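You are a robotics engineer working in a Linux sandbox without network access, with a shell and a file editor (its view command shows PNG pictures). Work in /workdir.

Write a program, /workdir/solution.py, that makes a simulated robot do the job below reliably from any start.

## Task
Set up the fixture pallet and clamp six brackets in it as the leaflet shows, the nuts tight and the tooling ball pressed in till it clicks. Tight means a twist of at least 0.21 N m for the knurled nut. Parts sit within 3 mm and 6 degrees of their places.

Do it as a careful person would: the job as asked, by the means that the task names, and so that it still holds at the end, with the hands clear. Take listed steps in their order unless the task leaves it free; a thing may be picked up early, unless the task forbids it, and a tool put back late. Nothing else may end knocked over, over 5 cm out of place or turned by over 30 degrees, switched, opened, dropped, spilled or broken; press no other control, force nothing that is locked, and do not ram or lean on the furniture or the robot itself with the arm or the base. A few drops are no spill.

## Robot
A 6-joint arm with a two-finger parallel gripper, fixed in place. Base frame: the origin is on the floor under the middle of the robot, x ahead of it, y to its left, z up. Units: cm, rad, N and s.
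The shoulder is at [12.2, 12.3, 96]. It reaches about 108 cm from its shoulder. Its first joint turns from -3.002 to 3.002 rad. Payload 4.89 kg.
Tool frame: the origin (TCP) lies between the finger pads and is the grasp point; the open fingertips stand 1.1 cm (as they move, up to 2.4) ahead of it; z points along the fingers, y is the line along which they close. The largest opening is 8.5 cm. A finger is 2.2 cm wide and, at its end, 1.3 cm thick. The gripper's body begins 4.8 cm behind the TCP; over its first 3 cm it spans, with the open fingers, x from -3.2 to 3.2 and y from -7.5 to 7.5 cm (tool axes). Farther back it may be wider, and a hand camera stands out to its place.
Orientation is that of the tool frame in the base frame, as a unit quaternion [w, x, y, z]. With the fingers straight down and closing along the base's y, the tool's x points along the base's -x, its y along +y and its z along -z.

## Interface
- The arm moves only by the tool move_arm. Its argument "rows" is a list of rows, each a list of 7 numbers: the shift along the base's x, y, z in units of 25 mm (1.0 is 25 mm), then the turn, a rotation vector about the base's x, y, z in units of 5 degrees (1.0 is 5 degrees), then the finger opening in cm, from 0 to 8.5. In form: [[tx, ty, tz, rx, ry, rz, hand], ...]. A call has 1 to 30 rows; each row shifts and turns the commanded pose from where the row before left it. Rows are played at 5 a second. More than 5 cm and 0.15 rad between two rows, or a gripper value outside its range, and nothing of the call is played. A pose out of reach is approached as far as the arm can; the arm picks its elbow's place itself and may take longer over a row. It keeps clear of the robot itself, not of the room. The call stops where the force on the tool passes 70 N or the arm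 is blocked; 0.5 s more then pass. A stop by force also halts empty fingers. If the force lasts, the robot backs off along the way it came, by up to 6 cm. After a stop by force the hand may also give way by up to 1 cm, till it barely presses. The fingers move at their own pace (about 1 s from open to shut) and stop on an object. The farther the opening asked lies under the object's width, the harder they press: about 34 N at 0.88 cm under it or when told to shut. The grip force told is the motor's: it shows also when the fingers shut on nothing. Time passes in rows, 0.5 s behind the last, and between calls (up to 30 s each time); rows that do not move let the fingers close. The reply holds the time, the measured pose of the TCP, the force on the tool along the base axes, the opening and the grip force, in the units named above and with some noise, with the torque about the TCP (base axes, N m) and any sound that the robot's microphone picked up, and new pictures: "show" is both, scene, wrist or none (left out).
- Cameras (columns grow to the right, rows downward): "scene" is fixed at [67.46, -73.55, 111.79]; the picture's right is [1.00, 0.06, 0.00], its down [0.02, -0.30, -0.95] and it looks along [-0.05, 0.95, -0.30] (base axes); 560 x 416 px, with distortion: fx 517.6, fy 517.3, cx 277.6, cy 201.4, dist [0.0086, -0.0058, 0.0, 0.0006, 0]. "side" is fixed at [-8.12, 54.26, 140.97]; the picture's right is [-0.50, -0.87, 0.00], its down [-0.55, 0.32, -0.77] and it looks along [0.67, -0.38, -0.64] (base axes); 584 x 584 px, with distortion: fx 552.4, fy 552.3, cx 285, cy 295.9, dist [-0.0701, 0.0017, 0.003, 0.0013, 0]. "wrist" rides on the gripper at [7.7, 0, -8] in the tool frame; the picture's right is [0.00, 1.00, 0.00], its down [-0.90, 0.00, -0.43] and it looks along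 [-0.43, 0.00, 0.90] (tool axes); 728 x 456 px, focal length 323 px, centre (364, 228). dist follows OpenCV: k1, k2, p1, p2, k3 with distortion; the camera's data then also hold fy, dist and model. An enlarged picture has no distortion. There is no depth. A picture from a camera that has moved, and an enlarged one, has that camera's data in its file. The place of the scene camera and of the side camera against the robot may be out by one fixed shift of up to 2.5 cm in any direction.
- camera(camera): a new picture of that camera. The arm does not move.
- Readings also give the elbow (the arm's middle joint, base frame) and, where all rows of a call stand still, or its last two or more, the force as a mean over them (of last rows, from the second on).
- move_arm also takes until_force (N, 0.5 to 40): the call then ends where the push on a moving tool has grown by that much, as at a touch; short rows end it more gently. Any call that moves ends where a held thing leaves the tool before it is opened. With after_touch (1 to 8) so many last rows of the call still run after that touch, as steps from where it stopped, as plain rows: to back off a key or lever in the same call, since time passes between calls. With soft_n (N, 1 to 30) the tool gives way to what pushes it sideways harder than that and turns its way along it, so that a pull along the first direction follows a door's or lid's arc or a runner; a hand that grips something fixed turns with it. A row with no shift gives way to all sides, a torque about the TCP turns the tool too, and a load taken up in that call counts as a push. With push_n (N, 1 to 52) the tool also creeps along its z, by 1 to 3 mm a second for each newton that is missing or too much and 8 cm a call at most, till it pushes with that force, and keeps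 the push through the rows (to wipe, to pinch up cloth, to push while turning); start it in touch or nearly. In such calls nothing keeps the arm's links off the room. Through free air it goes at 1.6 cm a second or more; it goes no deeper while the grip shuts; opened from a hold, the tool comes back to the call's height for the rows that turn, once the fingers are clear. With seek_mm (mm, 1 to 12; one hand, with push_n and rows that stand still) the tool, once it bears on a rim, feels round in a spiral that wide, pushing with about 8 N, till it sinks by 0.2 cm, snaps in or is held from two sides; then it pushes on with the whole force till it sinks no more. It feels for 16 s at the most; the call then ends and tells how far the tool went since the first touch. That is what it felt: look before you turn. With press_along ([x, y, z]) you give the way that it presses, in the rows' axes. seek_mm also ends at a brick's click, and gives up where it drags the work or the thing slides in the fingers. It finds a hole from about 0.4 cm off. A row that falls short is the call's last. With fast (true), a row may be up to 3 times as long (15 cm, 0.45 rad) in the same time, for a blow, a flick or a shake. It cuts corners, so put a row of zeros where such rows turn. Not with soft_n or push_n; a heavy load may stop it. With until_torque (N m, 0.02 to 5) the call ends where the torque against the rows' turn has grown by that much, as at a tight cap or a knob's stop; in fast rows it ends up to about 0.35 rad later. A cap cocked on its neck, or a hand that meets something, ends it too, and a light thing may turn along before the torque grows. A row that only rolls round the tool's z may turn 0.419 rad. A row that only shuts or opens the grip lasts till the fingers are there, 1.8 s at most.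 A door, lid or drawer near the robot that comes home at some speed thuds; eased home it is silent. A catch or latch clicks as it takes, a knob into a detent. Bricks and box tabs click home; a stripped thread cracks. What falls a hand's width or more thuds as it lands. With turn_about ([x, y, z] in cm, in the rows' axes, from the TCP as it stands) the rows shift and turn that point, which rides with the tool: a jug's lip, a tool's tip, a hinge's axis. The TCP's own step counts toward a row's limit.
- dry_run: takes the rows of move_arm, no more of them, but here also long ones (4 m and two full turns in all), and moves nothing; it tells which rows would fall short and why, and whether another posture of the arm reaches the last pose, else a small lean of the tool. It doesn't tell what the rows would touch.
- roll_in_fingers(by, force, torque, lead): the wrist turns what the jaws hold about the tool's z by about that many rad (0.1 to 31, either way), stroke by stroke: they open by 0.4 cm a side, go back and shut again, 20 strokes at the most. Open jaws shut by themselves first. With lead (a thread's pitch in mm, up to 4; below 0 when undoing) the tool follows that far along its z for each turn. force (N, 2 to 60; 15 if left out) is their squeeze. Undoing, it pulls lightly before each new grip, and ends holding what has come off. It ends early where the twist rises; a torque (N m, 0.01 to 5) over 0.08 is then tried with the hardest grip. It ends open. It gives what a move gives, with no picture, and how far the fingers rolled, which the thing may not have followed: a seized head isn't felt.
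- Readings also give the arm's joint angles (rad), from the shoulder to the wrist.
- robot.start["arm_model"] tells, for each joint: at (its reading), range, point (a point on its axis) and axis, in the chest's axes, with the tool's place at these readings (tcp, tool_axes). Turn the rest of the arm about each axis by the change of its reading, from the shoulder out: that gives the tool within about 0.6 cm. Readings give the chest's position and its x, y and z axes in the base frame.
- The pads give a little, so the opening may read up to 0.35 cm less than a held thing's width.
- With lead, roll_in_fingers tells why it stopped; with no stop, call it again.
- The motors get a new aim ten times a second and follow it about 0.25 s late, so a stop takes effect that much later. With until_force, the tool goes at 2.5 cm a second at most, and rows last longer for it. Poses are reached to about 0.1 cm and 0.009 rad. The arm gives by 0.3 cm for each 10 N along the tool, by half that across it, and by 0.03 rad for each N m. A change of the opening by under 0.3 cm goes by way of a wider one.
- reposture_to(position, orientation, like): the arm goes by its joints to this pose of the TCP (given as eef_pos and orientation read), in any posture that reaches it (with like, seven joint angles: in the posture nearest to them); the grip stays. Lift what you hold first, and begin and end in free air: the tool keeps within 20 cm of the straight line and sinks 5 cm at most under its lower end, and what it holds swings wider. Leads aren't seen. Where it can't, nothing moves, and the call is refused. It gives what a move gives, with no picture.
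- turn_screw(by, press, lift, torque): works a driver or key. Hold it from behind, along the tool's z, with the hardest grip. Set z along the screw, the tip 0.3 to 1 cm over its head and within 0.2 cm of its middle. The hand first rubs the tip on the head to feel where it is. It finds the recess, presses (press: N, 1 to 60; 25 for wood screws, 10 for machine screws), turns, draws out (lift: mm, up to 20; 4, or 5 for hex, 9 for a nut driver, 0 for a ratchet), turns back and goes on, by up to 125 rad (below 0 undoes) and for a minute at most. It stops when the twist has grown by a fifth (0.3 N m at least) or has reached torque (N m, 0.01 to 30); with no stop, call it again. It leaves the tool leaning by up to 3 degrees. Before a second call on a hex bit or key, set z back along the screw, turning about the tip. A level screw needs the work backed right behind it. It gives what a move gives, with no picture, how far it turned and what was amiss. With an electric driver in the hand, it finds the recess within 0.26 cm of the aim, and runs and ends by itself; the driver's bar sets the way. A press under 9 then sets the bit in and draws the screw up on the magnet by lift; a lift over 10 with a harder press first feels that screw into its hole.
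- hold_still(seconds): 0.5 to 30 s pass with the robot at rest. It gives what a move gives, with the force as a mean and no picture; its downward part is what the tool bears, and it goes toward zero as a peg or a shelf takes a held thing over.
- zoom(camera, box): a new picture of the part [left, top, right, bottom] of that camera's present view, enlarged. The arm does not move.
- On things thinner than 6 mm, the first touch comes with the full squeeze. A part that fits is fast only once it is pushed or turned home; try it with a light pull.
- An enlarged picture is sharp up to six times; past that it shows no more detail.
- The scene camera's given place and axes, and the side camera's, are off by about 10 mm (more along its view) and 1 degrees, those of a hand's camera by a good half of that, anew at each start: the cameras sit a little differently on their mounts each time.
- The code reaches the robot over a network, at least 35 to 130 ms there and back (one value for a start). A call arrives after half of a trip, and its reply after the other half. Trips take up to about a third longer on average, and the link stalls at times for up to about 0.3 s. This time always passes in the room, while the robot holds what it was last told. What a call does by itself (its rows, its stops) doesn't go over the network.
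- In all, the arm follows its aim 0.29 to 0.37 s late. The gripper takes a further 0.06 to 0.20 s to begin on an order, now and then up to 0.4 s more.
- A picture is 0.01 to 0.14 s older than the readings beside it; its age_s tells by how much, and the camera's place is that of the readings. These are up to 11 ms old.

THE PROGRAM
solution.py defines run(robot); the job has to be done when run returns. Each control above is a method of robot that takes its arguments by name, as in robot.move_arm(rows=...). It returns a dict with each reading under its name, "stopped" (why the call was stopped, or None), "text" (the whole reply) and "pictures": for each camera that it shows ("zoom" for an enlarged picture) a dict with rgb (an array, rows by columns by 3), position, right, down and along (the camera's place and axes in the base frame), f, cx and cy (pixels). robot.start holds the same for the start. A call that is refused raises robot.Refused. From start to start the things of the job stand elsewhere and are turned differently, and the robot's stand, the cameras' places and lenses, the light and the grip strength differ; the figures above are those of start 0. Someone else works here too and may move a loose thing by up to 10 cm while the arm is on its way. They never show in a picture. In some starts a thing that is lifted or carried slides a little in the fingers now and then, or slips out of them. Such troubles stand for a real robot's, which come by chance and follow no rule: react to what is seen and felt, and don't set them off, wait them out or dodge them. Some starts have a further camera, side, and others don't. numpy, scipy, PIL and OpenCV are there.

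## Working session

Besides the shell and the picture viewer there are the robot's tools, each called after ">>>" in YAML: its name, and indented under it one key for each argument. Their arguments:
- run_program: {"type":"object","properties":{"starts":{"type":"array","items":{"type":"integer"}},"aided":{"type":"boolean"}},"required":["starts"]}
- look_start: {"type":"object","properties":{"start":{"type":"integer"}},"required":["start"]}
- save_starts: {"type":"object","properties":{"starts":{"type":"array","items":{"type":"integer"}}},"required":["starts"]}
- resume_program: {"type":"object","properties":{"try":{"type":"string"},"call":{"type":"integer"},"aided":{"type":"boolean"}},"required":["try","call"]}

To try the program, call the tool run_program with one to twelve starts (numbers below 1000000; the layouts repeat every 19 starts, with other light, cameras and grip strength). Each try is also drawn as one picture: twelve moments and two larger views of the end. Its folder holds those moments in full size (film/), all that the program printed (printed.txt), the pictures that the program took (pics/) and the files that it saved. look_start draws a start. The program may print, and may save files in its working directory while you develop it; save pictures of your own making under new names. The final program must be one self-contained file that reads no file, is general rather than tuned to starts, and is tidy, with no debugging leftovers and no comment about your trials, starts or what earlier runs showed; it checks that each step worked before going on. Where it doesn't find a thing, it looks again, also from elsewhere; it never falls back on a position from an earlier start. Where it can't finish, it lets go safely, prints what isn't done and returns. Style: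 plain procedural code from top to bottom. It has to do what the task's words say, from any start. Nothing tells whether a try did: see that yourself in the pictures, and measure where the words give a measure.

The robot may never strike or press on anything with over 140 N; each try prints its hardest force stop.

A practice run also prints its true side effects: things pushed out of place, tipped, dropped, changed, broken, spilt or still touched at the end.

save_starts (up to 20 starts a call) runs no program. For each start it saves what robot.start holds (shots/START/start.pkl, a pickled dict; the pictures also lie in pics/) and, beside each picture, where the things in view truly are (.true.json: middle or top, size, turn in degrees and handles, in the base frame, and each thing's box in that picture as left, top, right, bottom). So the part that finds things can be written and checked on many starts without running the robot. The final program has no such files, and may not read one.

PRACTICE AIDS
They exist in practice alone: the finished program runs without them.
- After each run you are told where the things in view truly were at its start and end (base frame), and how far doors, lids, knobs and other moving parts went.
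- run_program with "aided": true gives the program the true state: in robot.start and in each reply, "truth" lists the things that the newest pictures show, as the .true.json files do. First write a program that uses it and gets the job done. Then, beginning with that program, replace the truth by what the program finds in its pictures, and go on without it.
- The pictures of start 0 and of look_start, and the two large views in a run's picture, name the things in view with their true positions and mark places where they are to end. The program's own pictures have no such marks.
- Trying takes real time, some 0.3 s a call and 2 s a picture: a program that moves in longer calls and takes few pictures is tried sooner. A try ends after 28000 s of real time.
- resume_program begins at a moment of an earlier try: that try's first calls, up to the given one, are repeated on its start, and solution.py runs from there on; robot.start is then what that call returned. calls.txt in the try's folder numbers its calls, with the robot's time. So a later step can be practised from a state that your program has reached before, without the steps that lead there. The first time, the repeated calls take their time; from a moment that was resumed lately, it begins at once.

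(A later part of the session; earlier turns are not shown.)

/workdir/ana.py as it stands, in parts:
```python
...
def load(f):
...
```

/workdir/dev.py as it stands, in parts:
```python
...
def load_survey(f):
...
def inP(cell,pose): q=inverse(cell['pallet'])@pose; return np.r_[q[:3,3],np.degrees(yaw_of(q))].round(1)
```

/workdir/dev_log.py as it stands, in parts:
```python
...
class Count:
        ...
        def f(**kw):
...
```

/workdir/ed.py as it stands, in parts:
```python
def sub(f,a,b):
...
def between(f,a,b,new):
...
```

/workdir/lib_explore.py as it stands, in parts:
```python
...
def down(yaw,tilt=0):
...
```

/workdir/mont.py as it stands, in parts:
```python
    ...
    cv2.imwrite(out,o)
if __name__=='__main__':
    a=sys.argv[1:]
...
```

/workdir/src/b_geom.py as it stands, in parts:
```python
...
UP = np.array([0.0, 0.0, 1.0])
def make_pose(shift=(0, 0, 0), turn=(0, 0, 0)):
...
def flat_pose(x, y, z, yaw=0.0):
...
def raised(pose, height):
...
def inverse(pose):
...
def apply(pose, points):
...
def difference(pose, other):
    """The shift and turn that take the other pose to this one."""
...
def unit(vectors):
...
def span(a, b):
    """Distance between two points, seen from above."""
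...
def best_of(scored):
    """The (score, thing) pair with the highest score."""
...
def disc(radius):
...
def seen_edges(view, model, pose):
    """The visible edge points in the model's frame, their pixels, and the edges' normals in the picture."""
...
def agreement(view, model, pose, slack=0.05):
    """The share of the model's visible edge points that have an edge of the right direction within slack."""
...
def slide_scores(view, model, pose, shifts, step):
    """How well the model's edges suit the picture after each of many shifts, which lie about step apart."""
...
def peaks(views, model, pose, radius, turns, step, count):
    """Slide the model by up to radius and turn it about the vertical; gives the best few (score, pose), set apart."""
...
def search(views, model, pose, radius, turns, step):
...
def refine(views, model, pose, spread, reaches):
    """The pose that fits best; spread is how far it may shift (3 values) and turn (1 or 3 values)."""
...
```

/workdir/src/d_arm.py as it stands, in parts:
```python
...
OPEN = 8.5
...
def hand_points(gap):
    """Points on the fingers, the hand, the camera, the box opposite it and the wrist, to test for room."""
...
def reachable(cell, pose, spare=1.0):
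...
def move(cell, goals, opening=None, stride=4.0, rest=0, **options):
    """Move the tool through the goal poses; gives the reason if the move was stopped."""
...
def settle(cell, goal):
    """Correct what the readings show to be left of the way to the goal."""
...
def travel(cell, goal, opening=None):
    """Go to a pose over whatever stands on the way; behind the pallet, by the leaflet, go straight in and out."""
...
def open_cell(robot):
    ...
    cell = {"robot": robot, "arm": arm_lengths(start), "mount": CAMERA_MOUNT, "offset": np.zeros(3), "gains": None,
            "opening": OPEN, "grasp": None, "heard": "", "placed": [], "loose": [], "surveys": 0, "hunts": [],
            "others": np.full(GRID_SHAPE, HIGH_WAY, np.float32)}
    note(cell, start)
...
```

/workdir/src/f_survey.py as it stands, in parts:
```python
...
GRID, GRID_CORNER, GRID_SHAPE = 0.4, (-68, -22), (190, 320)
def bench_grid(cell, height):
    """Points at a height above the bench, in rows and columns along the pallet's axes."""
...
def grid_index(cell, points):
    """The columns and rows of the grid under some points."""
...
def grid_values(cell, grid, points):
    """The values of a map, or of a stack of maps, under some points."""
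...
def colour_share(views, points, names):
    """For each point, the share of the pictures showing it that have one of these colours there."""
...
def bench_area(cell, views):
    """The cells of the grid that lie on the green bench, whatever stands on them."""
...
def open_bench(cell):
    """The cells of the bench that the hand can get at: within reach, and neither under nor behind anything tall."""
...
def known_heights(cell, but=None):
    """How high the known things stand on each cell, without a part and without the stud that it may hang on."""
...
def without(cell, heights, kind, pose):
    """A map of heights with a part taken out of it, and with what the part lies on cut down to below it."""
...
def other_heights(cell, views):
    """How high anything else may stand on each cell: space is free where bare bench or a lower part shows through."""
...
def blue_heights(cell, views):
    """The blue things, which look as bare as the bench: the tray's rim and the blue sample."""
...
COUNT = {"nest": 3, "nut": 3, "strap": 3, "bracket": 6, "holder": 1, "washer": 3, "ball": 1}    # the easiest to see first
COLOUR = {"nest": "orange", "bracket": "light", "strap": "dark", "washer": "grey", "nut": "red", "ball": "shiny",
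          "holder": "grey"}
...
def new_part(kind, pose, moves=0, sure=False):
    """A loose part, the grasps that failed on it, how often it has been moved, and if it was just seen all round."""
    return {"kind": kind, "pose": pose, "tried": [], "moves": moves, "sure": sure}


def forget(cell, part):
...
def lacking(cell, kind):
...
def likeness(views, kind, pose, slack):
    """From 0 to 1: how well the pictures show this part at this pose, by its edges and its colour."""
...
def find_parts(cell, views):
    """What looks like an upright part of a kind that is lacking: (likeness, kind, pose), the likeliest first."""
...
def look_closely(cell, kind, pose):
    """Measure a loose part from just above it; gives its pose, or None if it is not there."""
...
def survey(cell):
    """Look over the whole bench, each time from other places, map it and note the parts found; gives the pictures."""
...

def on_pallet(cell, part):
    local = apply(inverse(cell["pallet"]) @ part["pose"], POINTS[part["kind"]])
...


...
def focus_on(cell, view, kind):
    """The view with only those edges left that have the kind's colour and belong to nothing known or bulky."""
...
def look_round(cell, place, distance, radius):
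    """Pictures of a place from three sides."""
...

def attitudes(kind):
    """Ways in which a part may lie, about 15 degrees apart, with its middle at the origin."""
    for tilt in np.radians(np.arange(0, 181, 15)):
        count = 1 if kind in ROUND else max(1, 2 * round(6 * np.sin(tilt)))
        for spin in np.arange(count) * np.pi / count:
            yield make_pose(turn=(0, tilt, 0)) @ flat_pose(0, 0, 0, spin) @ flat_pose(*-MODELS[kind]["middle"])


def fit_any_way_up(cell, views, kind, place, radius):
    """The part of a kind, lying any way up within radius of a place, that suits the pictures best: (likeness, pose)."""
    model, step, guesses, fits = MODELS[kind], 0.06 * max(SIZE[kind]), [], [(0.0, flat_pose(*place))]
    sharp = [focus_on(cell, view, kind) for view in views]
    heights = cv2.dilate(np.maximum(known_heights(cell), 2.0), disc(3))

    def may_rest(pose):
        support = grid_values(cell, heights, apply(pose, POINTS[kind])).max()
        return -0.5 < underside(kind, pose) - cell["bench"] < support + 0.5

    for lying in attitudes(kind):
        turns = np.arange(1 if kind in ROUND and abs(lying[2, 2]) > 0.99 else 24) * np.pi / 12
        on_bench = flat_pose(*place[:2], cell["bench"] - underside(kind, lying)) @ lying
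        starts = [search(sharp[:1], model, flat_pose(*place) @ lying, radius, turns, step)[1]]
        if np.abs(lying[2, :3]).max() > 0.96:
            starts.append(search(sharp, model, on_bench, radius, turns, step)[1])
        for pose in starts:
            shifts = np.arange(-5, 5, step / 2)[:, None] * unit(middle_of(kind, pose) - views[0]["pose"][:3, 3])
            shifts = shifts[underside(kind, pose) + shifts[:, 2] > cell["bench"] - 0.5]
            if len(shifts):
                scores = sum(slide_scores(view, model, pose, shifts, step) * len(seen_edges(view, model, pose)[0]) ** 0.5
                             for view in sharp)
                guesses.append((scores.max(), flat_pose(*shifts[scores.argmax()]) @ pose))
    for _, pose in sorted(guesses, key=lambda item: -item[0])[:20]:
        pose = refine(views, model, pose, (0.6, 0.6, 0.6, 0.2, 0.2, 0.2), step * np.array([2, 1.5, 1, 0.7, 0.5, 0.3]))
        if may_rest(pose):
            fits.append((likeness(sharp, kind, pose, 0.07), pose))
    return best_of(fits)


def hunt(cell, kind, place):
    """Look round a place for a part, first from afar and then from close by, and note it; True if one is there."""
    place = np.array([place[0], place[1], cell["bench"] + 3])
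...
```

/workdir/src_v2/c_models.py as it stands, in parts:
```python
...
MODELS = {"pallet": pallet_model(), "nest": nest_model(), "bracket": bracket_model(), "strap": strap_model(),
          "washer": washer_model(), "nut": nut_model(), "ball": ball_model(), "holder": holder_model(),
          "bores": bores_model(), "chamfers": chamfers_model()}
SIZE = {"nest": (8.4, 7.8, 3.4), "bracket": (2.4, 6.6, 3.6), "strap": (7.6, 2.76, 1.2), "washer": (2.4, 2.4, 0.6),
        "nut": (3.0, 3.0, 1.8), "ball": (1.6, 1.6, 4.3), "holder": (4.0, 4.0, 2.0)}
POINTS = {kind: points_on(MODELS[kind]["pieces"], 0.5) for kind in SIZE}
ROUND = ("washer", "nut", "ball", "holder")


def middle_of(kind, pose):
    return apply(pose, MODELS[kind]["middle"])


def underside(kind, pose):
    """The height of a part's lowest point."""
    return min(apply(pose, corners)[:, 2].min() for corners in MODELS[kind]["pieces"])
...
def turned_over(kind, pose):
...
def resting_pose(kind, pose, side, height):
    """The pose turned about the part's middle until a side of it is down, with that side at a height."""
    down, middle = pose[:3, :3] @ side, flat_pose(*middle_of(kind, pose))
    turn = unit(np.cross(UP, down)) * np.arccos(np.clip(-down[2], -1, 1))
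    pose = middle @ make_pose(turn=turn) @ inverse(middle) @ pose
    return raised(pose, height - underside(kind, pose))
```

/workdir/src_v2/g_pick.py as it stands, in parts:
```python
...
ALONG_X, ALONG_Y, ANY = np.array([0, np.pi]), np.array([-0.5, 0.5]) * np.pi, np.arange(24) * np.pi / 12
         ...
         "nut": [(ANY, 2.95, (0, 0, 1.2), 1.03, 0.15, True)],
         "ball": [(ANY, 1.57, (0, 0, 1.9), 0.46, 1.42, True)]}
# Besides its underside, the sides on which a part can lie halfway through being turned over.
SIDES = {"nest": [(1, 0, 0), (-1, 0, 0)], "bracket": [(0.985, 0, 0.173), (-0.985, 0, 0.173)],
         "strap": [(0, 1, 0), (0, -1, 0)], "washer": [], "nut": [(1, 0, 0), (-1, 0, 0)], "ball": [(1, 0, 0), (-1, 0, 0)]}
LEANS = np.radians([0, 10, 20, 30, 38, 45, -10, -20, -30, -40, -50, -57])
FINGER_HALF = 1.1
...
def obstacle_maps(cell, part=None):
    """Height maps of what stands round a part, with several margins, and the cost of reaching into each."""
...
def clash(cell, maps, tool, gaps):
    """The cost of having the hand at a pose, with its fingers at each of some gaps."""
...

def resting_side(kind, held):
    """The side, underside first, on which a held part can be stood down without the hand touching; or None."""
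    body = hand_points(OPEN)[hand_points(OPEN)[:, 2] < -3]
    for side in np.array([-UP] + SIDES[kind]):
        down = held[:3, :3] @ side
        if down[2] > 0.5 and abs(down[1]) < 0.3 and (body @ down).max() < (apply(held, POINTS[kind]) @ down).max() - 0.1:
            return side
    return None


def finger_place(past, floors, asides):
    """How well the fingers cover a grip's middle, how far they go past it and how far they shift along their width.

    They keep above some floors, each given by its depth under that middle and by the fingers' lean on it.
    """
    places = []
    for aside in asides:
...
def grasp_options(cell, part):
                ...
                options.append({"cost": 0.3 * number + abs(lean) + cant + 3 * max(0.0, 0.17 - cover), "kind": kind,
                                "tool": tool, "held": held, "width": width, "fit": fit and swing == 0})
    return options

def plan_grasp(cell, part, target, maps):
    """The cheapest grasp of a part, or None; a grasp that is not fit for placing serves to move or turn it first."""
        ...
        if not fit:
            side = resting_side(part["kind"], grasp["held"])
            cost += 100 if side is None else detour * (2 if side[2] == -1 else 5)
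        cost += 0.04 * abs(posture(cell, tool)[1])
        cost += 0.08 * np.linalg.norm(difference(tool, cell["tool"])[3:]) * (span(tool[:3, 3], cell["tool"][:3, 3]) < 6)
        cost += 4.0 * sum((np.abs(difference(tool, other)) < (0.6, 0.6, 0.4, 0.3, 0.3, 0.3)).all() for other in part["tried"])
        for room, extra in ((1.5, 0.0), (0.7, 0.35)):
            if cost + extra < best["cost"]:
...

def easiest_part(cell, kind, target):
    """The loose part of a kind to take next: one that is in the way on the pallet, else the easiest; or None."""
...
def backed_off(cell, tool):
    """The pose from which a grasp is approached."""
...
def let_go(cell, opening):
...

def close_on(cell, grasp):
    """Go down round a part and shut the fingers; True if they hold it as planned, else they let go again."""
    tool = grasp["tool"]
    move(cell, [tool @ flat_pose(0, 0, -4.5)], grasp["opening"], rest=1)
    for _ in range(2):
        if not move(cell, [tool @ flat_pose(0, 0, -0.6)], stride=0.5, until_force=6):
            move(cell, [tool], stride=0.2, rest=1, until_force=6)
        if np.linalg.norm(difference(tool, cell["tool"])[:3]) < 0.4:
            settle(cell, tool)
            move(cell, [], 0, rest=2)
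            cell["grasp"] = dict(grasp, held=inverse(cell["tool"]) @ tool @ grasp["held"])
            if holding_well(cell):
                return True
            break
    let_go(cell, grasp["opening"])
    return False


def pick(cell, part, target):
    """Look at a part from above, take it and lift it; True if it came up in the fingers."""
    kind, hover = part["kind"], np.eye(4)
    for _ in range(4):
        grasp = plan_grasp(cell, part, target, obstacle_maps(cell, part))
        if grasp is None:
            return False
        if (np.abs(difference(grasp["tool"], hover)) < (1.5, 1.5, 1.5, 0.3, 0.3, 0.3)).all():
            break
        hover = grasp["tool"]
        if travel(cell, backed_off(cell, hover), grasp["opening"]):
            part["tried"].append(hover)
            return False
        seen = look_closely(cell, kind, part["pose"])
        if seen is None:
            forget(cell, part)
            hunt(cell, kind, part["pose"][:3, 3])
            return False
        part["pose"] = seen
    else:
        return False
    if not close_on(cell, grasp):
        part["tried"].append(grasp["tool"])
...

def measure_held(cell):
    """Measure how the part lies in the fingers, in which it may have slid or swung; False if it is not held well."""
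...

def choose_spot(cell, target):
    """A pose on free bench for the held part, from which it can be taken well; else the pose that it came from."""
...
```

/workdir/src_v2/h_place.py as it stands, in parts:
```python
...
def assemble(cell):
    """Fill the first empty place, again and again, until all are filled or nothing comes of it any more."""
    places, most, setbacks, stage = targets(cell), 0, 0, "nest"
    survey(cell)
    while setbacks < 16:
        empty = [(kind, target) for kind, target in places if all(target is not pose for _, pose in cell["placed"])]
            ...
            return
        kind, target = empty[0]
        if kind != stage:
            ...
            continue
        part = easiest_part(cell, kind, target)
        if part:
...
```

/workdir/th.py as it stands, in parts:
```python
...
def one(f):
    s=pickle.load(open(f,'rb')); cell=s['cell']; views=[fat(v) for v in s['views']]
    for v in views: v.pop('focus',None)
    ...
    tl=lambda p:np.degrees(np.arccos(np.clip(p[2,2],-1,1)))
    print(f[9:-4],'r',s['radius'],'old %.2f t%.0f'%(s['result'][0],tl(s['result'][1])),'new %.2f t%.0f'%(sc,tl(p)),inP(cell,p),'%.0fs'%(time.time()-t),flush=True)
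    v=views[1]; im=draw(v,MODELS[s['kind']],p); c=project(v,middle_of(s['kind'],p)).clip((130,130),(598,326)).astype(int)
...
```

```bash
cd /workdir; du -sm runs/019* | awk '{printf "%s ",$1}'; echo; ls -la runs/019_start35 | awk '{print $5,$9}' | sort -n | tail -4; ls runs/019*/h*.pkl | wc -l; for d in runs/019_start{20,21,22,26,30,31,36,37}; do echo "$d: $(ls $d | grep -c '^d.*pkl') d-pkl;" $(ls $d | grep '^h.*pkl' | sed 's/.pkl//'); done; tail -3 runs/019_start35/printed.txt
```

```text
45 74 61 82 64 42 84 63 74 70 67 82 
1768005 h0162_nest.pkl
1798372 h0877_washer.pkl
1815916 h0911_washer.pkl
1826574 h0707_washer.pkl
117
runs/019_start20: 113 d-pkl; h0151_nest h0402_bracket h0613_strap h0674_strap h0750_bracket h0769_bracket h0871_bracket h0923_bracket
runs/019_start21: 106 d-pkl; h0078_nest h0154_nest h0233_bracket h0242_bracket
runs/019_start22: 140 d-pkl; h0112_nest h0246_bracket h0451_strap h0615_washer h0661_washer h0804_nut h0815_nut h0857_nut h0866_nut
runs/019_start26: 115 d-pkl; h0081_nest h0090_nest h0220_bracket h0440_strap h0450_strap h0529_strap h0660_washer h0669_washer h0701_washer h0711_washer h0784_washer h0794_washer h0900_washer h0938_washer h0948_washer h1005_washer h1044_washer h1054_washer
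runs/019_start30: 107 d-pkl; h0231_bracket h0253_bracket h0678_washer h0703_washer
runs/019_start31: 92 d-pkl; h0089_nest h0187_bracket h0196_bracket h0219_bracket h0228_bracket h0559_strap h0568_strap h0609_strap h0619_strap h0658_strap h0668_strap h0704_strap h0713_strap h0757_strap h0766_strap h0811_strap h0821_strap
runs/019_start36: 88 d-pkl; h0093_nest h0164_nest h0232_bracket h0440_strap h0503_strap h0583_strap h0628_strap h0673_strap h0716_strap h0760_strap h0804_strap
runs/019_start37: 114 d-pkl; h0104_nest h0196_bracket h0373_strap h0382_strap h0690_nut h0699_nut h0745_nut h0754_nut h0821_nut h0830_nut h0884_nut h0893_nut h0944_nut h0953_nut h0999_nut h1008_nut
Not done: 3 x nut, 1 x washer, 1 x ball not fitted.
```

```bash
cd /workdir; python3 - <<'E'
from ed import *
sub('g_pick.py','''# Besides its underside, the sides on which a part can lie halfway through being turned over.
SIDES = {"nest": [(1, 0, 0), (-1, 0, 0)], "bracket": [(0.985, 0, 0.173), (-0.985, 0, 0.173)],
         "strap": [(0, 1, 0), (0, -1, 0)], "washer": [], "nut": [(1, 0, 0), (-1, 0, 0)], "ball": [(1, 0, 0), (-1, 0, 0)]}
''','')
sub('c_models.py','''ROUND = ("washer", "nut", "ball", "holder")
''','''ROUND = ("washer", "nut", "ball", "holder")
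# The sides on which a part can lie, its underside first, and from what tilt it drops back on to each.
SIDES = {"nest": [((0, 0, -1), 0.4), ((1, 0, 0), 0), ((-1, 0, 0), 0)],
         "bracket": [((0, 0, -1), 0.35), ((0.985, 0, 0.173), 0.2), ((-0.985, 0, 0.173), 0.2), ((0, 0, 1), 0)],
         "strap": [((0, 0, -1), 0.6), ((0, 1, 0), 0.08), ((0, -1, 0), 0.08), ((0, 0, 1), 0.3)],
         "washer": [((0, 0, -1), 0.5), ((0, 0, 1), 0.5)],
         "nut": [((0, 0, -1), 0.25), ((1, 0, 0), 0.08), ((-1, 0, 0), 0.08), ((0, 0, 1), 0.3)],
         "ball": [((0, 0, -1), 0), ((1, 0, 0), 0), ((-1, 0, 0), 0)]}
''')
sub('c_models.py','''    down, middle = pose[:3, :3] @ side, flat_pose(*middle_of(kind, pose))
    turn = unit(np.cross(UP, down)) * np.arccos(np.clip(-down[2], -1, 1))
''','''    down, middle = unit(pose[:3, :3] @ side), flat_pose(*middle_of(kind, pose))
    turn = unit(np.cross(UP, down) + (1e-8, 0, 0)) * np.arccos(np.clip(-down[2], -1, 1))
''')
between('f_survey.py','def attitudes(',None,'''def attitudes(kind):
    """Ways in which a part may lean, about 15 degrees apart."""
    for tilt in np.radians(np.arange(0, 181, 15)):
        count = 1 if kind in ROUND else max(1, 2 * round(6 * np.sin(tilt)))
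        for spin in np.arange(count) * np.pi / count:
            yield make_pose(turn=(0, tilt, 0)) @ flat_pose(0, 0, 0, spin)


def guess_poses(cell, views, kind, place, radius):
    """Rough poses of a part near a place: flat on the bench on each of its sides, or the likeliest ways to lean."""
    model, step, flat, leaning = MODELS[kind], 0.06 * max(SIZE[kind]), [], []
    turns = np.arange(24) * np.pi / 12
    for side, _ in SIDES[kind]:
        pose = resting_pose(kind, flat_pose(*(place - model["middle"])), side, cell["bench"])
        flat += [fit for _, fit in peaks(views, model, pose, radius, turns / 2 if side[2] ** 2 == 1 else turns, step, 2)]
    for lying in attitudes(kind):
        pose = search(views[:1], model, flat_pose(*place) @ lying @ flat_pose(*-model["middle"]), radius, turns, step)[1]
        shifts = np.arange(-5, 5, step / 2)[:, None] * unit(middle_of(kind, pose) - views[0]["pose"][:3, 3])
        shifts = shifts[underside(kind, pose) + shifts[:, 2] > cell["bench"] - 0.5]
        if len(shifts):
            scores = sum(slide_scores(view, model, pose, shifts, step) * len(seen_edges(view, model, pose)[0]) ** 0.5
                         for view in views)
            leaning.append((scores.max(), flat_pose(*shifts[scores.argmax()]) @ pose))
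    return flat + [pose for _, pose in sorted(leaning, key=lambda item: -item[0])[:16]]


def fit_any_way_up(cell, views, kind, place, radius):
    """The part of a kind, lying any way up within radius of a place, that suits the pictures best: (likeness, pose)."""
    model, size = MODELS[kind], max(SIZE[kind])
    sharp = [focus_on(cell, view, kind) for view in views]
    heights = cv2.dilate(np.maximum(known_heights(cell), 2.0), disc(3))

    def fitted(pose):
        pose = refine(views, model, pose, (0.6, 0.6, 0.6, 0.2, 0.2, 0.2), size * np.array([0.1, 0.07, 0.05, 0.03, 0.02]))
        support = grid_values(cell, heights, apply(pose, POINTS[kind])).max()
        return likeness(sharp, kind, pose, 0.07) * (-0.5 < underside(kind, pose) - cell["bench"] < support + 0.5), pose

    best = best_of([fitted(pose) for pose in guess_poses(cell, sharp, kind, place, radius)])
    for _ in range(3):
        if not 0.1 < best[0] < 0.75:
            break
        middle, steps = flat_pose(*model["middle"]), np.vstack([np.eye(3), -np.eye(3)])
        nudges = [make_pose(shift=0.17 * size * step) for step in steps] + [make_pose(turn=0.3 * step) for step in steps]
        nudges += [make_pose(turn=np.pi * step) for step in steps[:2]]
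        better = best_of([fitted(best[1] @ middle @ nudge @ inverse(middle)) for nudge in nudges])
        if better[0] < best[0] + 0.01:
            break
        best = better
    return best


def hunt(cell, kind, place):
    """Look round a place for a part, first from afar and then from close by, and note it; True if one is there."""
    place = np.array([place[0], place[1], cell["bench"] + 3])
    score, pose = fit_any_way_up(cell, look_round(cell, place, 31, 14), kind, place, 12)
    if score > 0.2 and grid_values(cell, cv2.dilate(cell["open"], disc(3)), pose[:3, 3]):
        place = middle_of(kind, pose)
        score, pose = fit_any_way_up(cell, look_round(cell, place, 24, max(SIZE[kind]) / 2 + 2.5), kind, place, 2)
    if score < (0.6 if grid_values(cell, cell["fixtures"], middle_of(kind, pose)) else 0.46):
        return False
    if kind == "washer" and pose[2, 2] < 0:
        pose = turned_over(kind, pose)
    if pose[2, 2] > 0.998:
        pose = resting_pose(kind, pose, -UP, pose[2, 3])
    pose = raised(pose, max(0.0, cell["bench"] - underside(kind, pose)))
    cell["loose"] = [part for part in cell["loose"] if span(part["pose"][:3, 3], pose[:3, 3]) > 1.5]
    cell["loose"].append(new_part(kind, pose, sure=score > 0.55))
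    return True


def search_bench(cell, kind):
    """Survey the bench again; while a kind is lacking, look closer at what is new, on the pallet or of its colour."""
    points = bench_grid(cell, 1.2)
    share = colour_share(survey(cell), points, [COLOUR[kind]])
    unknown = cell["open"] * (cell["others"] > 0) * (0.3 + share) * (1.15 - cell["fixtures"])
    merit = cv2.GaussianBlur(unknown.astype(np.float32), (0, 0), 0.8 / GRID)
    for x in (-8, 8):
        column, row = grid_index(cell, apply(cell["pallet"], (x, 1, 0)))
        merit[row, column] = 0.25
    for _ in range(3):
        if lacking(cell, kind):
            visits = sum(np.linalg.norm(points - place, axis=2) < 9 for other, place in cell["hunts"] if other == kind)
            cell["hunts"].append((kind, points.reshape(-1, 3)[(merit * 0.3 ** visits).argmax()]))
            hunt(cell, *cell["hunts"][-1])
''')
s=open('th.py').read()
s=s.replace("cell=s['cell'];","cell=s['cell'];").replace("print(f[9:-4]","print(f[14:-4]")
open('th.py','w').write(s)
E
R=runs/019_start; time timeout 570 python3 th.py m.png ${R}19/h0202_bracket.pkl ${R}19/h0395_bracket.pkl ${R}20/h0{402_bracket,613_strap,674_strap,750_bracket}.pkl ${R}31/h0{187_bracket,219_bracket,559_strap,609_strap}.pkl ${R}26/h0{220_bracket,440_strap,660_washer,669_washer}.pkl ${R}35/h0{629,707}_washer.pkl ${R}30/h0{231_bracket,678_washer}.pkl
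```

```text
19/h0202_bracket r 2 old 0.39 t80 new 0.56 t99 [-32.9  23.6  -1.  -71.6] 16s
20/h0402_bracket r 2 old 0.69 t100 new 0.69 t100 [-12.7  20.7  -1.  149.2] 19s
19/h0395_bracket r 12 old 0.45 t80 new 0.55 t99 [-32.9  23.6  -1.  -69.7] 41s
20/h0613_strap r 2 old 0.58 t0 new 0.59 t0 [  0.9  13.   -2.3 179.9] 9s
20/h0674_strap r 2 old 0.12 t1 new 0.12 t0 [  0.7  13.2  -2.3 179.6] 11s
20/h0750_bracket r 12 old 0.08 t111 new 0.09 t111 [20.6 50.1 -0.1 94.1] 52s
31/h0187_bracket r 12 old 0.75 t0 new 0.75 t0 [-30.9  21.7  -2.3 -88. ] 58s
31/h0559_strap r 12 old 0.18 t68 new 0.09 t60 [-49.2  24.8   2.4 148.3] 44s
31/h0219_bracket r 12 old 0.53 t100 new 0.53 t100 [-26.7  -2.6  -0.6   2.7] 58s
26/h0220_bracket r 2 old 0.56 t93 new 0.56 t92 [-26.8  20.2  -0.6  34.4] 21s
31/h0609_strap r 12 old 0.17 t91 new 0.18 t91 [-18.4   2.3  -0.2  88.5] 41s
26/h0440_strap r 12 old 0.74 t1 new 0.74 t1 [34.4 -1.8 -2.4 15.7] 43s
26/h0669_washer r 2 old 0.23 t79 new 0.22 t85 [15.2  7.2 -1.1 99. ] 9s
35/h0629_washer r 2 old 0.29 t90 new 0.27 t58 [26.4  9.7  0.1 92.2] 9s
26/h0660_washer r 12 old 0.33 t76 new 0.31 t71 [  16.7    6.5   -1.3 -179.4] 49s
30/h0231_bracket r 2 old 0.83 t0 new 0.83 t0 [-24.8   6.8  -1.8 123.9] 15s
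30/h0678_washer r 2 old 0.60 t92 new 0.66 t91 [  28.1   -2.3   -1.5 -107.1] 11s
35/h0707_washer r 12 old 0.17 t172 new 0.17 t8 [ -75.6   23.9   -2.4 -134.9] 44s
real	4m42.546s
user	9m11.923s
sys	0m2.832s
```

View /workdir/m.png

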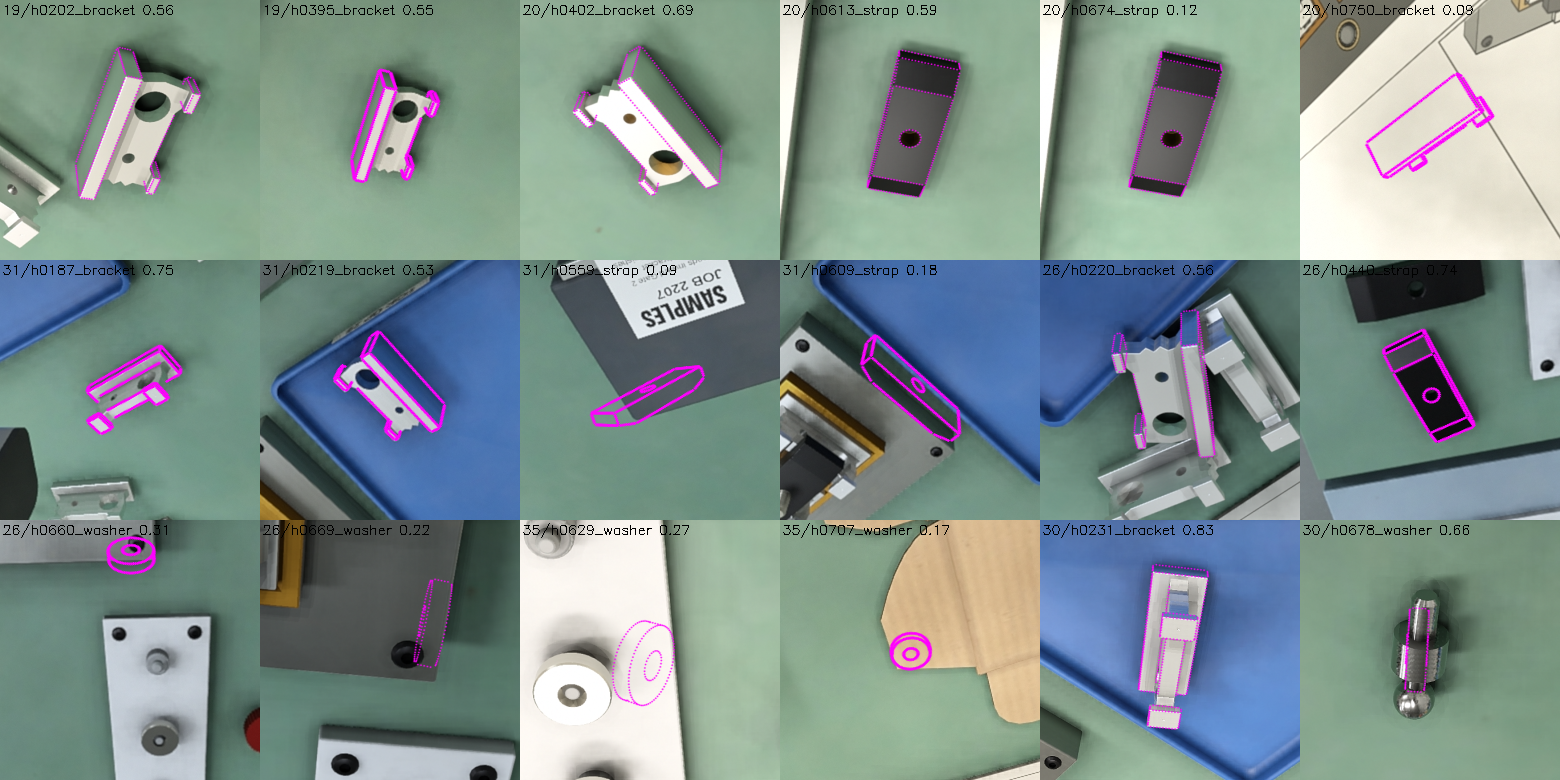

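```bash
cd /workdir; python3 - <<'E'
from ed import *
sub('c_models.py','"washer": [((0, 0, -1), 0.5), ((0, 0, 1), 0.5)],','"washer": [((0, 0, -1), 0.5)],')
sub('f_survey.py','''        return likeness(sharp, kind, pose, 0.07) * (-0.5 < underside(kind, pose) - cell["bench"] < support + 0.5), pose
''','''        score = likeness(sharp, kind, pose, 0.07)
        if kind == "bracket":
            ends = [pose, pose @ flat_pose(0, 0, 0, np.pi)]
            bores = max(np.mean([agreement(view, MODELS["bores"], end, 0.07) for view in views]) for end in ends)
            score *= 1 + 0.5 * max(0.0, bores - 0.4)
        if kind == "washer":    # seen edge on, it has too few edges to be told from other things
            score *= min(1.0, 0.65 + 0.7 * abs(pose[2, 2]))
        return score * (-0.5 < underside(kind, pose) - cell["bench"] < support + 0.5), pose
''')
sub('f_survey.py','''    """A loose part, the grasps that failed on it, how often it has been moved, and if it was just seen all round."""
    return {"kind": kind, "pose": pose, "tried": [], "moves": moves, "sure": sure}''','''    """A loose part, with how often it has been moved and whether it has just been seen from all round."""
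    return {"kind": kind, "pose": pose, "moves": moves, "sure": sure}''')
sub('d_arm.py','"surveys": 0, "hunts": [],\n            "others"','"surveys": 0, "hunts": [],\n            "failed grasps": [], "others"')
between('g_pick.py','def resting_side(','def finger_place','''def resting_side(kind, held):
    """The side, underside first, on to which a held part can be let drop without the hand touching the bench.

    Gives that side and the direction in the part that points down as it is let go, or None.
    """
    body = hand_points(OPEN)[hand_points(OPEN)[:, 2] < -3]
    for side, tilt in SIDES[kind]:
        down = held[:3, :3] @ side
        lean = np.arctan2(down[0], down[2])
        down = apply(make_pose(turn=(0, -np.sign(lean) * np.clip(abs(lean) - 0.5, 0, tilt), 0)), down)
        if down[2] > 0.5 and abs(down[1]) < 0.3 and (body @ down).max() < (apply(held, POINTS[kind]) @ down).max() - 0.1:
            return side, down @ held[:3, :3]
    return None


''')
sub('g_pick.py','''"tool": tool, "held": held, "width": width, "fit": fit and swing == 0})''','''"tool": tool, "held": held, "width": width, "depth": depth, "fit": fit and swing == 0})''')
sub('g_pick.py','''            side = resting_side(part["kind"], grasp["held"])
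            cost += 100 if side is None else detour * (2 if side[2] == -1 else 5)
''','''            rest = resting_side(part["kind"], grasp["held"])
            cost += 100 if rest is None else detour * (5 + 3 * round(rest[0][2]))
''')
sub('g_pick.py','''        cost += 4.0 * sum((np.abs(difference(tool, other)) < (0.6, 0.6, 0.4, 0.3, 0.3, 0.3)).all() for other in part["tried"])
''','''        cost += 4.0 * sum(alike(tool, other, 0.6) for other in cell["failed grasps"])
''')
sub('g_pick.py','''def plan_grasp(''','''def alike(pose, other, distance):
    return (np.abs(difference(pose, other)) < (distance, distance, distance, 0.3, 0.3, 0.3)).all()


def plan_grasp(''')
s=open('src/f_survey.py').read(); i=s.index('def on_pallet'); j=s.index('# ----',i); op=s[i:j]; open('src/f_survey.py','w').write(s[:i]+s[j:])
sub('g_pick.py','def easiest_part',op+'def easiest_part')
between('g_pick.py','def close_on(','def measure_held','''def close_on(cell, grasp):
    """Go down round a part and shut the fingers; True if they hold it, else they let go again.

    If a finger comes down on something beside the part, the shallower grasp serves only to move the part.
    """
    tool = grasp["tool"]
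    move(cell, [tool @ flat_pose(0, 0, -4.5)], grasp["opening"], rest=1)
    for _ in range(2):
        if not move(cell, [tool @ flat_pose(0, 0, -0.6)], stride=0.5, until_force=6):
            move(cell, [tool], stride=0.2, rest=1, until_force=6)
        short = np.linalg.norm(difference(tool, cell["tool"])[:3])
        if short < 0.4:
            settle(cell, tool)
            break
    if short < max(0.4, grasp["depth"] + 0.25):
        move(cell, [], 0, rest=2)
        cell["grasp"] = dict(grasp, held=inverse(cell["tool"]) @ tool @ grasp["held"], fit=grasp["fit"] and short < 0.4)
        if holding_well(cell):
            return True
    let_go(cell, grasp["opening"])
    return False


def hover_over(cell, part, target):
    """Go over a part and measure it, till the grasp that suits it best is the one under the hand; gives it, or None."""
    kind, hover = part["kind"], np.eye(4)
    sure, part["sure"] = part["sure"], False
    for _ in range(4):
        grasp = plan_grasp(cell, part, target, obstacle_maps(cell, part))
        if grasp is None or alike(grasp["tool"], hover, 1.5):
            return grasp
        hover = grasp["tool"]
        if travel(cell, backed_off(cell, hover), grasp["opening"]):
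            cell["failed grasps"].append(hover)
            return None
        seen = look_closely(cell, kind, part["pose"])
        if seen is not None:
            part["pose"] = seen
        elif not sure:
            forget(cell, part)
            hunt(cell, kind, part["pose"][:3, 3])
            return None
    return None


def pick(cell, part, target):
    """Take a part and lift it; True if it came up in the fingers."""
    grasp = hover_over(cell, part, target)
    if grasp is None:
        return False
    if close_on(cell, grasp):
        if not (move(cell, [raised(cell["aim"], 3)], stride=0.5, until_force=25) and holding(cell)):
            forget(cell, part)
            cell["others"] = without(cell, cell["others"], part["kind"], part["pose"])
            return holding(cell)
        move(cell, [grasp["tool"]], stride=0.5, until_force=6)
        let_go(cell, grasp["opening"])
    cell["failed grasps"].append(grasp["tool"])
    return False


''')
between('g_pick.py','def choose_spot(',None,'''def free_spots(cell, maps, release):
    """For each way round, a few places well apart at which there is room to let the held part go: (cost, shift)."""
    grasp, spots = cell["grasp"], []
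    room = GRID * cv2.distanceTransform((maps[0][[0, 4, 6]].max(0) == 0) * cv2.erode(cell["open"], disc(5)), cv2.DIST_L2, 5)
    places = bench_grid(cell, 0)[::4, ::4][room[::4, ::4] > 1]
    for turn in np.arange(-6, 6) * np.pi / 6:
        points = apply(flat_pose(0, 0, 0, turn) @ release, POINTS[grasp["kind"]])
        spare = grid_values(cell, room, places[:, None] + points).min(1, initial=4.0)
        costs = 3 / (spare + 0.01) + 0.015 * np.linalg.norm(places - cell["tool"][:3, 3], axis=1) + 0.05 * abs(turn)
        found = []
        while len(found) < 8 and costs.min(initial=6) < 6:
            cost, place = costs.min(), places[costs.argmin()]
            costs[np.linalg.norm(places - place, axis=1) < 6] = 6
            tool = flat_pose(*place, turn) @ release @ inverse(grasp["held"])
            if reachable(cell, tool) and reachable(cell, backed_off(cell, tool)):
                found.append((cost + clash(cell, maps, raised(tool, 0.6), (grasp["opening"],)), flat_pose(*place, turn)))
        spots += found
    return sorted(spots, key=lambda item: item[0])


def choose_spot(cell, target):
    """Where the held part can be taken well again: its poses as it is let go and at rest; else where it came from."""
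    grasp, maps = cell["grasp"], obstacle_maps(cell)
    kind, (side, down) = grasp["kind"], resting_side(grasp["kind"], grasp["held"]) or (-UP, -UP)
    release = resting_pose(kind, cell["tool"] @ grasp["held"], down, 0)
    release = flat_pose(*-middle_of(kind, release)[:2], 0) @ release
    rest = resting_pose(kind, release, side, 0)
    least, best = 40.0, (grasp["tool"] @ grasp["held"],) * 2
    for cost, shift in free_spots(cell, maps, release):
        later = cost + 2 * (side[2] > -1) < least and plan_grasp(cell, new_part(kind, shift @ rest), target, maps)
        if later and cost + later["cost"] < least:
            least, best = cost + later["cost"], (shift @ release, shift @ rest)
    return best


def set_down(cell, target):
    """Stand the held part down where it is easy to take again, and note it there."""
    grasp, (release, rest) = cell["grasp"], choose_spot(cell, target)
    travel(cell, raised(release, 2.5) @ inverse(grasp["held"]))
    if not holding(cell):
        return
    measure_held(cell)
    if not move(cell, [raised(release, 1) @ inverse(grasp["held"])], stride=0.5, until_force=6):
        move(cell, [raised(release, -0.3) @ inverse(grasp["held"])], stride=0.15, until_force=4)
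    let_go(cell, grasp["opening"])
    cell["loose"].append(new_part(grasp["kind"], rest, grasp["part"]["moves"] + 1))


''')
E
cat > t25.py <<'E'
# offline planning of turn-overs: t25.py survey.pkl
from dev import *
import sys,time
from multiprocessing import Pool
cv2.setNumThreads(1)
def prep(f):
    cell,views=load_survey(f); cell.update({'failed grasps':[],'hunts':[],'loose':[],'placed':[]}); cell['area']=bench_area(cell,views)
    cell['others'],cell['blue']=other_heights(cell,views),blue_heights(cell,views); cell['open']=open_bench(cell)
    for s,k,p in find_parts(cell,views):
        if s>.5 and lacking(cell,k): cell['loose'].append(new_part(k,p))
    cell['others']=other_heights(cell,views); cell['fixtures']=cv2.dilate(cell['others'],disc(3))>0; return cell
def case(a):
    f,kind,n,seed=a; cell=dict(CELLS[f]); rng=np.random.default_rng(seed); T=targets(cell); k=[t[0] for t in T].index(kind); cell['placed']=T[:k]; target=T[k][1]
    order=['nest','bracket','strap','washer','nut','ball','holder']
    mine=[p for p in cell['loose'] if p['kind']==kind]; o=mine[rng.integers(len(mine))]
    cell['loose']=[p for p in cell['loose'] if order.index(p['kind'])>=order.index(kind) and p is not o]
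    h=np.max([known_heights(cell),cell['others'],cell['blue'],9*(1-cv2.erode(cell['open'],disc(3)))],0)
    for _ in range(500):
        pose=resting_pose(kind,flat_pose(*(o['pose'][:3,3]+rng.normal(size=3)*4),rng.uniform(0,7)),SIDES[kind][n][0],cell['bench'])
        if grid_values(cell,h,apply(pose,POINTS[kind])).max()==0: break
    part=new_part(kind,pose); out='%s %s side%d %s:'%(f[14:16],kind,n,inP(cell,pose)[:2]); t=time.time()
    for _ in range(5):
        cell['loose']=cell['loose']+[part]; g=plan_grasp(cell,part,target,obstacle_maps(cell,part))
        if g is None: out+=' NONE'; break
        out+=' c%.1f l%.0f'%(g['cost'],np.degrees(np.arcsin(-g['tool'][2,0])))
        if g['fit']: out+=' FIT'; break
        forget(cell,part); cell['grasp']=g; cell['tool']=raised(g['tool'],3); rel,rest=choose_spot(cell,target); cell['grasp']=None
        tl=rel@inverse(g['held']); out+='>%.0f k%.1f t%.0f |'%(np.degrees(np.arcsin(-tl[2,0])),clash(cell,obstacle_maps(cell),raised(tl,.6),(g['opening'],)),np.degrees(np.arccos(np.clip(rest[2,2],-1,1))))
        part=new_part(kind,rest,part['moves']+1)
    print(out,'%.0fs'%(time.time()-t),flush=True)
if __name__=='__main__':
    fs=['runs/018_start%d/survey1.pkl'%i for i in (20,22,26,30)]
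    if not os.path.exists('tmp/cells.pkl'): pickle.dump(dict(zip(fs,Pool(2).map(prep,fs))),open('tmp/cells.pkl','wb'))
    CELLS=pickle.load(open('tmp/cells.pkl','rb'))
    for c in CELLS.values(): print([sum(p['kind']==k for p in c['loose']) for k in COUNT])
    cs=[(fs[i%4],k,n,i*7+n) for k,n,r in (('bracket',1,6),('bracket',3,2),('strap',1,2),('strap',3,3),('nut',1,4),('nut',3,2),('ball',1,4),('nest',1,1)) for i in range(r)]
    Pool(2).map(case,cs,1)
E
rm -f tmp/cells.pkl; time timeout 570 python3 t25.py
```

```text
[3, 3, 3, 6, 1, 2, 1]
[3, 3, 3, 6, 1, 3, 1]
[3, 3, 3, 6, 1, 3, 0]
[3, 3, 3, 6, 1, 3, 1]
20 bracket side1 [-18.9  26.4]: c2.4 l20>-60 k0.0 t0 | c0.1 l0 FIT 1s
22 bracket side1 [-18.2  15.5]: c2.4 l20>-60 k0.0 t0 | c0.0 l0 FIT 1s
26 bracket side1 [-35.3  -5.6]: c2.4 l20>-60 k0.1 t0 | c0.0 l-0 FIT 0s
30 bracket side1 [-32.7  26.3]: c2.4 l20>-60 k0.0 t0 | c0.1 l0 FIT 1s
20 bracket side1 [-43.8  20.7]: c2.6 l30>-50 k0.0 t0 | c0.0 l-0 FIT 1s
22 bracket side1 [-43.9   8.3]: c5.5 l30>-50 k0.0 t0 | c0.0 l0 FIT 1s
22 bracket side3 [-16.8  19.8]: c6.1 l10>-59 k0.0 t100 | c4.5 l20>-60 k0.0 t0 | c0.1 l0 FIT 1s
20 bracket side3 [-41.   -0.2]: c7.6 l20>-49 k0.0 t100 | c4.4 l20>-60 k0.0 t0 | c0.1 l-0 FIT 2s
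20 strap side1 [13.8 16.5]: c2.5 l10>-46 k0.0 t0 | c0.0 l-0 FIT 0s
22 strap side1 [20.5 -5.1]: c2.6 l10>-46 k0.0 t0 | c0.0 l0 FIT 0s
22 strap side3 [20.6 -4.1]: c6.6 l38>-47 k0.0 t90 | c4.5 l10>-46 k0.0 t0 | c0.0 l0 FIT 1s
20 strap side3 [32.9 -0.8]: c7.1 l-50>35 k0.0 t90 | c4.5 l10>-46 k0.0 t0 | c0.0 l0 FIT 2s
20 nut side1 [38.8 15.8]: c2.4 l20>-56 k0.0 t0 | c0.0 l0 FIT 1s
22 nut side1 [36.4  0.9]: c4.2 l20>-56 k0.0 t0 | c0.0 l-0 FIT 1s
26 nut side1 [ 6.5 -7.7]: c3.3 l20>-56 k0.0 t0 | c0.0 l-0 FIT 1s
30 nut side1 [34.5 21.5]: c19.5 l30>-46 k0.0 t0 | c0.0 l-0 FIT 1s
20 nut side3 [22.1 24.6]: c5.5 l30>-55 k0.0 t90 | c4.4 l20>-56 k0.0 t0 | c0.0 l0 FIT 4s
22 nut side3 [37.3 -3.4]: c5.8 l38>-47 k0.0 t90 | c4.4 l20>-56 k0.0 t0 | c0.0 l-0 FIT 4s
26 strap side3 [33.  -2.7]: c8.2 l10>10 k0.0 t180 | c11.0 l38>-47 k0.0 t90 | c6.5 l10>-46 k0.0 t0 | c0.0 l0 FIT 13s
22 ball side1 [37.5 24.6]: NONE 0s
20 ball side1 [24.4 15.5]: c5.0 l0>0 k0.0 t90 | c10.0 l0>0 k0.0 t90 | c15.0 l0>0 k0.0 t90 | c20.0 l0>0 k0.0 t90 | c25.0 l0>0 k0.0 t90 | 18s
20 nest side1 [19.  25.7]: c2.6 l9>-57 k0.0 t0 | c0.1 l0 FIT 1s
30 ball side1 [22.3 -6.8]: c5.1 l0>0 k0.0 t90 | c10.1 l0>0 k0.0 t90 | c15.1 l0>0 k0.0 t90 | c20.1 l0>0 k0.0 t90 | c25.1 l0>0 k0.0 t90 | 21smultiprocessing.pool.RemoteTraceback: 
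"""
Traceback (most recent call last):
  File "/workdir/t25.py", line 15, in case
    mine=[p for p in cell['loose'] if p['kind']==kind]; o=mine[rng.integers(len(mine))]
                                                               ~~~~~~~~~~~~^^^^^^^^^^^
  File "numpy/random/_generator.pyx", line 677, in numpy.random._generator.Generator.integers
  File "numpy/random/_bounded_integers.pyx", line 1334, in numpy.random._bounded_integers._rand_int64
ValueError: high <= 0
"""

The above exception was the direct cause of the following exception:

Traceback (most recent call last):
  File "/workdir/t25.py", line 37, in <module>
    Pool(2).map(case,cs,1)
    ~~~~~~~~~~~^^^^^^^^^^^
ValueError: high <= 0

real	1m27.709s
user	2m44.728s
sys	0m2.361s
```

```bash
cd /workdir; python3 - <<'E'
from ed import *
sub('g_pick.py','''"ball": [(ANY, 1.57, (0, 0, 1.9), 0.46, 1.42, True)]}''','''"ball": [(ANY, 1.57, (0, 0, 1.9), 0.46, 1.42, True), (ANY, 1.57, (0, 0, 1.9), 0.8, 0.15, False)]}''')
sub('g_pick.py','''            cost += 100 if rest is None else detour * (5 + 3 * round(rest[0][2]))
''','''            if rest is None:
                continue
            cost += detour * (5 + 3 * round(rest[0][2])) + 0.8 * np.arccos(min(1.0, grasp["held"][2, :3] @ rest[1])) ** 3
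''')
between('h_place.py','''        kind, target = empty[0]''','''        part = easiest_part''','''        kind = empty[0][0]
        if kind != stage:
            stage = kind
            check_placed(cell)
            continue
        sources = [part["pose"][:3, 3] for part in cell["loose"] if part["kind"] == kind]
        target = max((pose for other, pose in empty if other == kind),
                     key=lambda pose: sum(span(source, pose[:3, 3]) for source in sources))
''')
sub('h_place.py','''    """Fill the first empty place, again and again, until all are filled or nothing comes of it any more."""''','''    """Fill the empty places, kind by kind and from the far end, until all are filled or nothing comes of it any more."""''')
sub('h_place.py','while setbacks < 16','while setbacks < 20')
sub('/workdir/t25.py',"o=mine[rng.integers(len(mine))]","o=(mine or cell['loose'])[rng.integers(len(mine) or 3)]")
sub('/workdir/t25.py',"(('bracket',1,6),('bracket',3,2),('strap',1,2),('strap',3,3),('nut',1,4),('nut',3,2),('ball',1,4),('nest',1,1))","(('bracket',1,4),('strap',1,1),('strap',3,1),('nut',1,2),('ball',1,8))")
E
time timeout 570 python3 t25.py | tail -16
```

```text
22 bracket side1 [-18.2  15.5]: c3.4 l20>-60 k0.0 t0 | c0.0 l0 FIT 1s
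20 bracket side1 [-18.9  26.4]: c3.0 l-40>40 k0.0 t0 | c0.1 l0 FIT 1s
26 bracket side1 [-35.3  -5.6]: c3.0 l38>-42 k0.0 t0 | c0.0 l0 FIT 0s
30 bracket side1 [-32.7  26.3]: c3.3 l20>-60 k0.0 t0 | c0.1 l0 FIT 0s
20 strap side1 [13.8 16.5]: c2.9 l10>-46 k0.0 t0 | c0.0 l-0 FIT 0s
20 nut side1 [38.8 15.8]: c2.9 l38>-38 k0.0 t0 | c0.0 l0 FIT 1s
20 strap side3 [32.9 -0.8]: c7.3 l-50>35 k0.0 t90 | c4.9 l10>-46 k0.0 t0 | c0.0 l0 FIT 2s
22 nut side1 [36.4  0.9]: c4.9 l38>-38 k0.0 t0 | c0.0 l-0 FIT 1s
22 ball side1 [37.5 24.6]: NONE 0s
26 ball side1 [-5.6 14.7]: c5.1 l0>0 k0.0 t90 | c5.5 l-50>40 k0.0 t0 | c0.0 l-0 FIT 16s
30 ball side1 [22.3 -6.8]: c3.5 l-57>33 k0.0 t0 | c0.0 l-0 FIT 1s
20 ball side1 [27.3 12.1]: c6.1 l-50>40 k0.0 t0 | c0.0 l0 FIT 1s
20 ball side1 [24.4 15.5]: c5.0 l0>0 k0.0 t90 | c5.5 l-50>40 k0.0 t0 | c0.0 l-0 FIT 19s
22 ball side1 [36.6 16.2]: c3.6 l38>-52 k0.0 t0 | c0.1 l0 FIT 1s
30 ball side1 [26.3 -3.3]: c3.5 l-50>40 k0.0 t0 | c0.1 l-0 FIT 2s
26 ball side1 [ 5.1 20.7]: c5.2 l10>10 k0.0 t90 | c5.5 l-50>40 k0.0 t0 | c0.0 l0 FIT 14s
real	0m37.235s
user	1m1.378s
sys	0m0.793s
```

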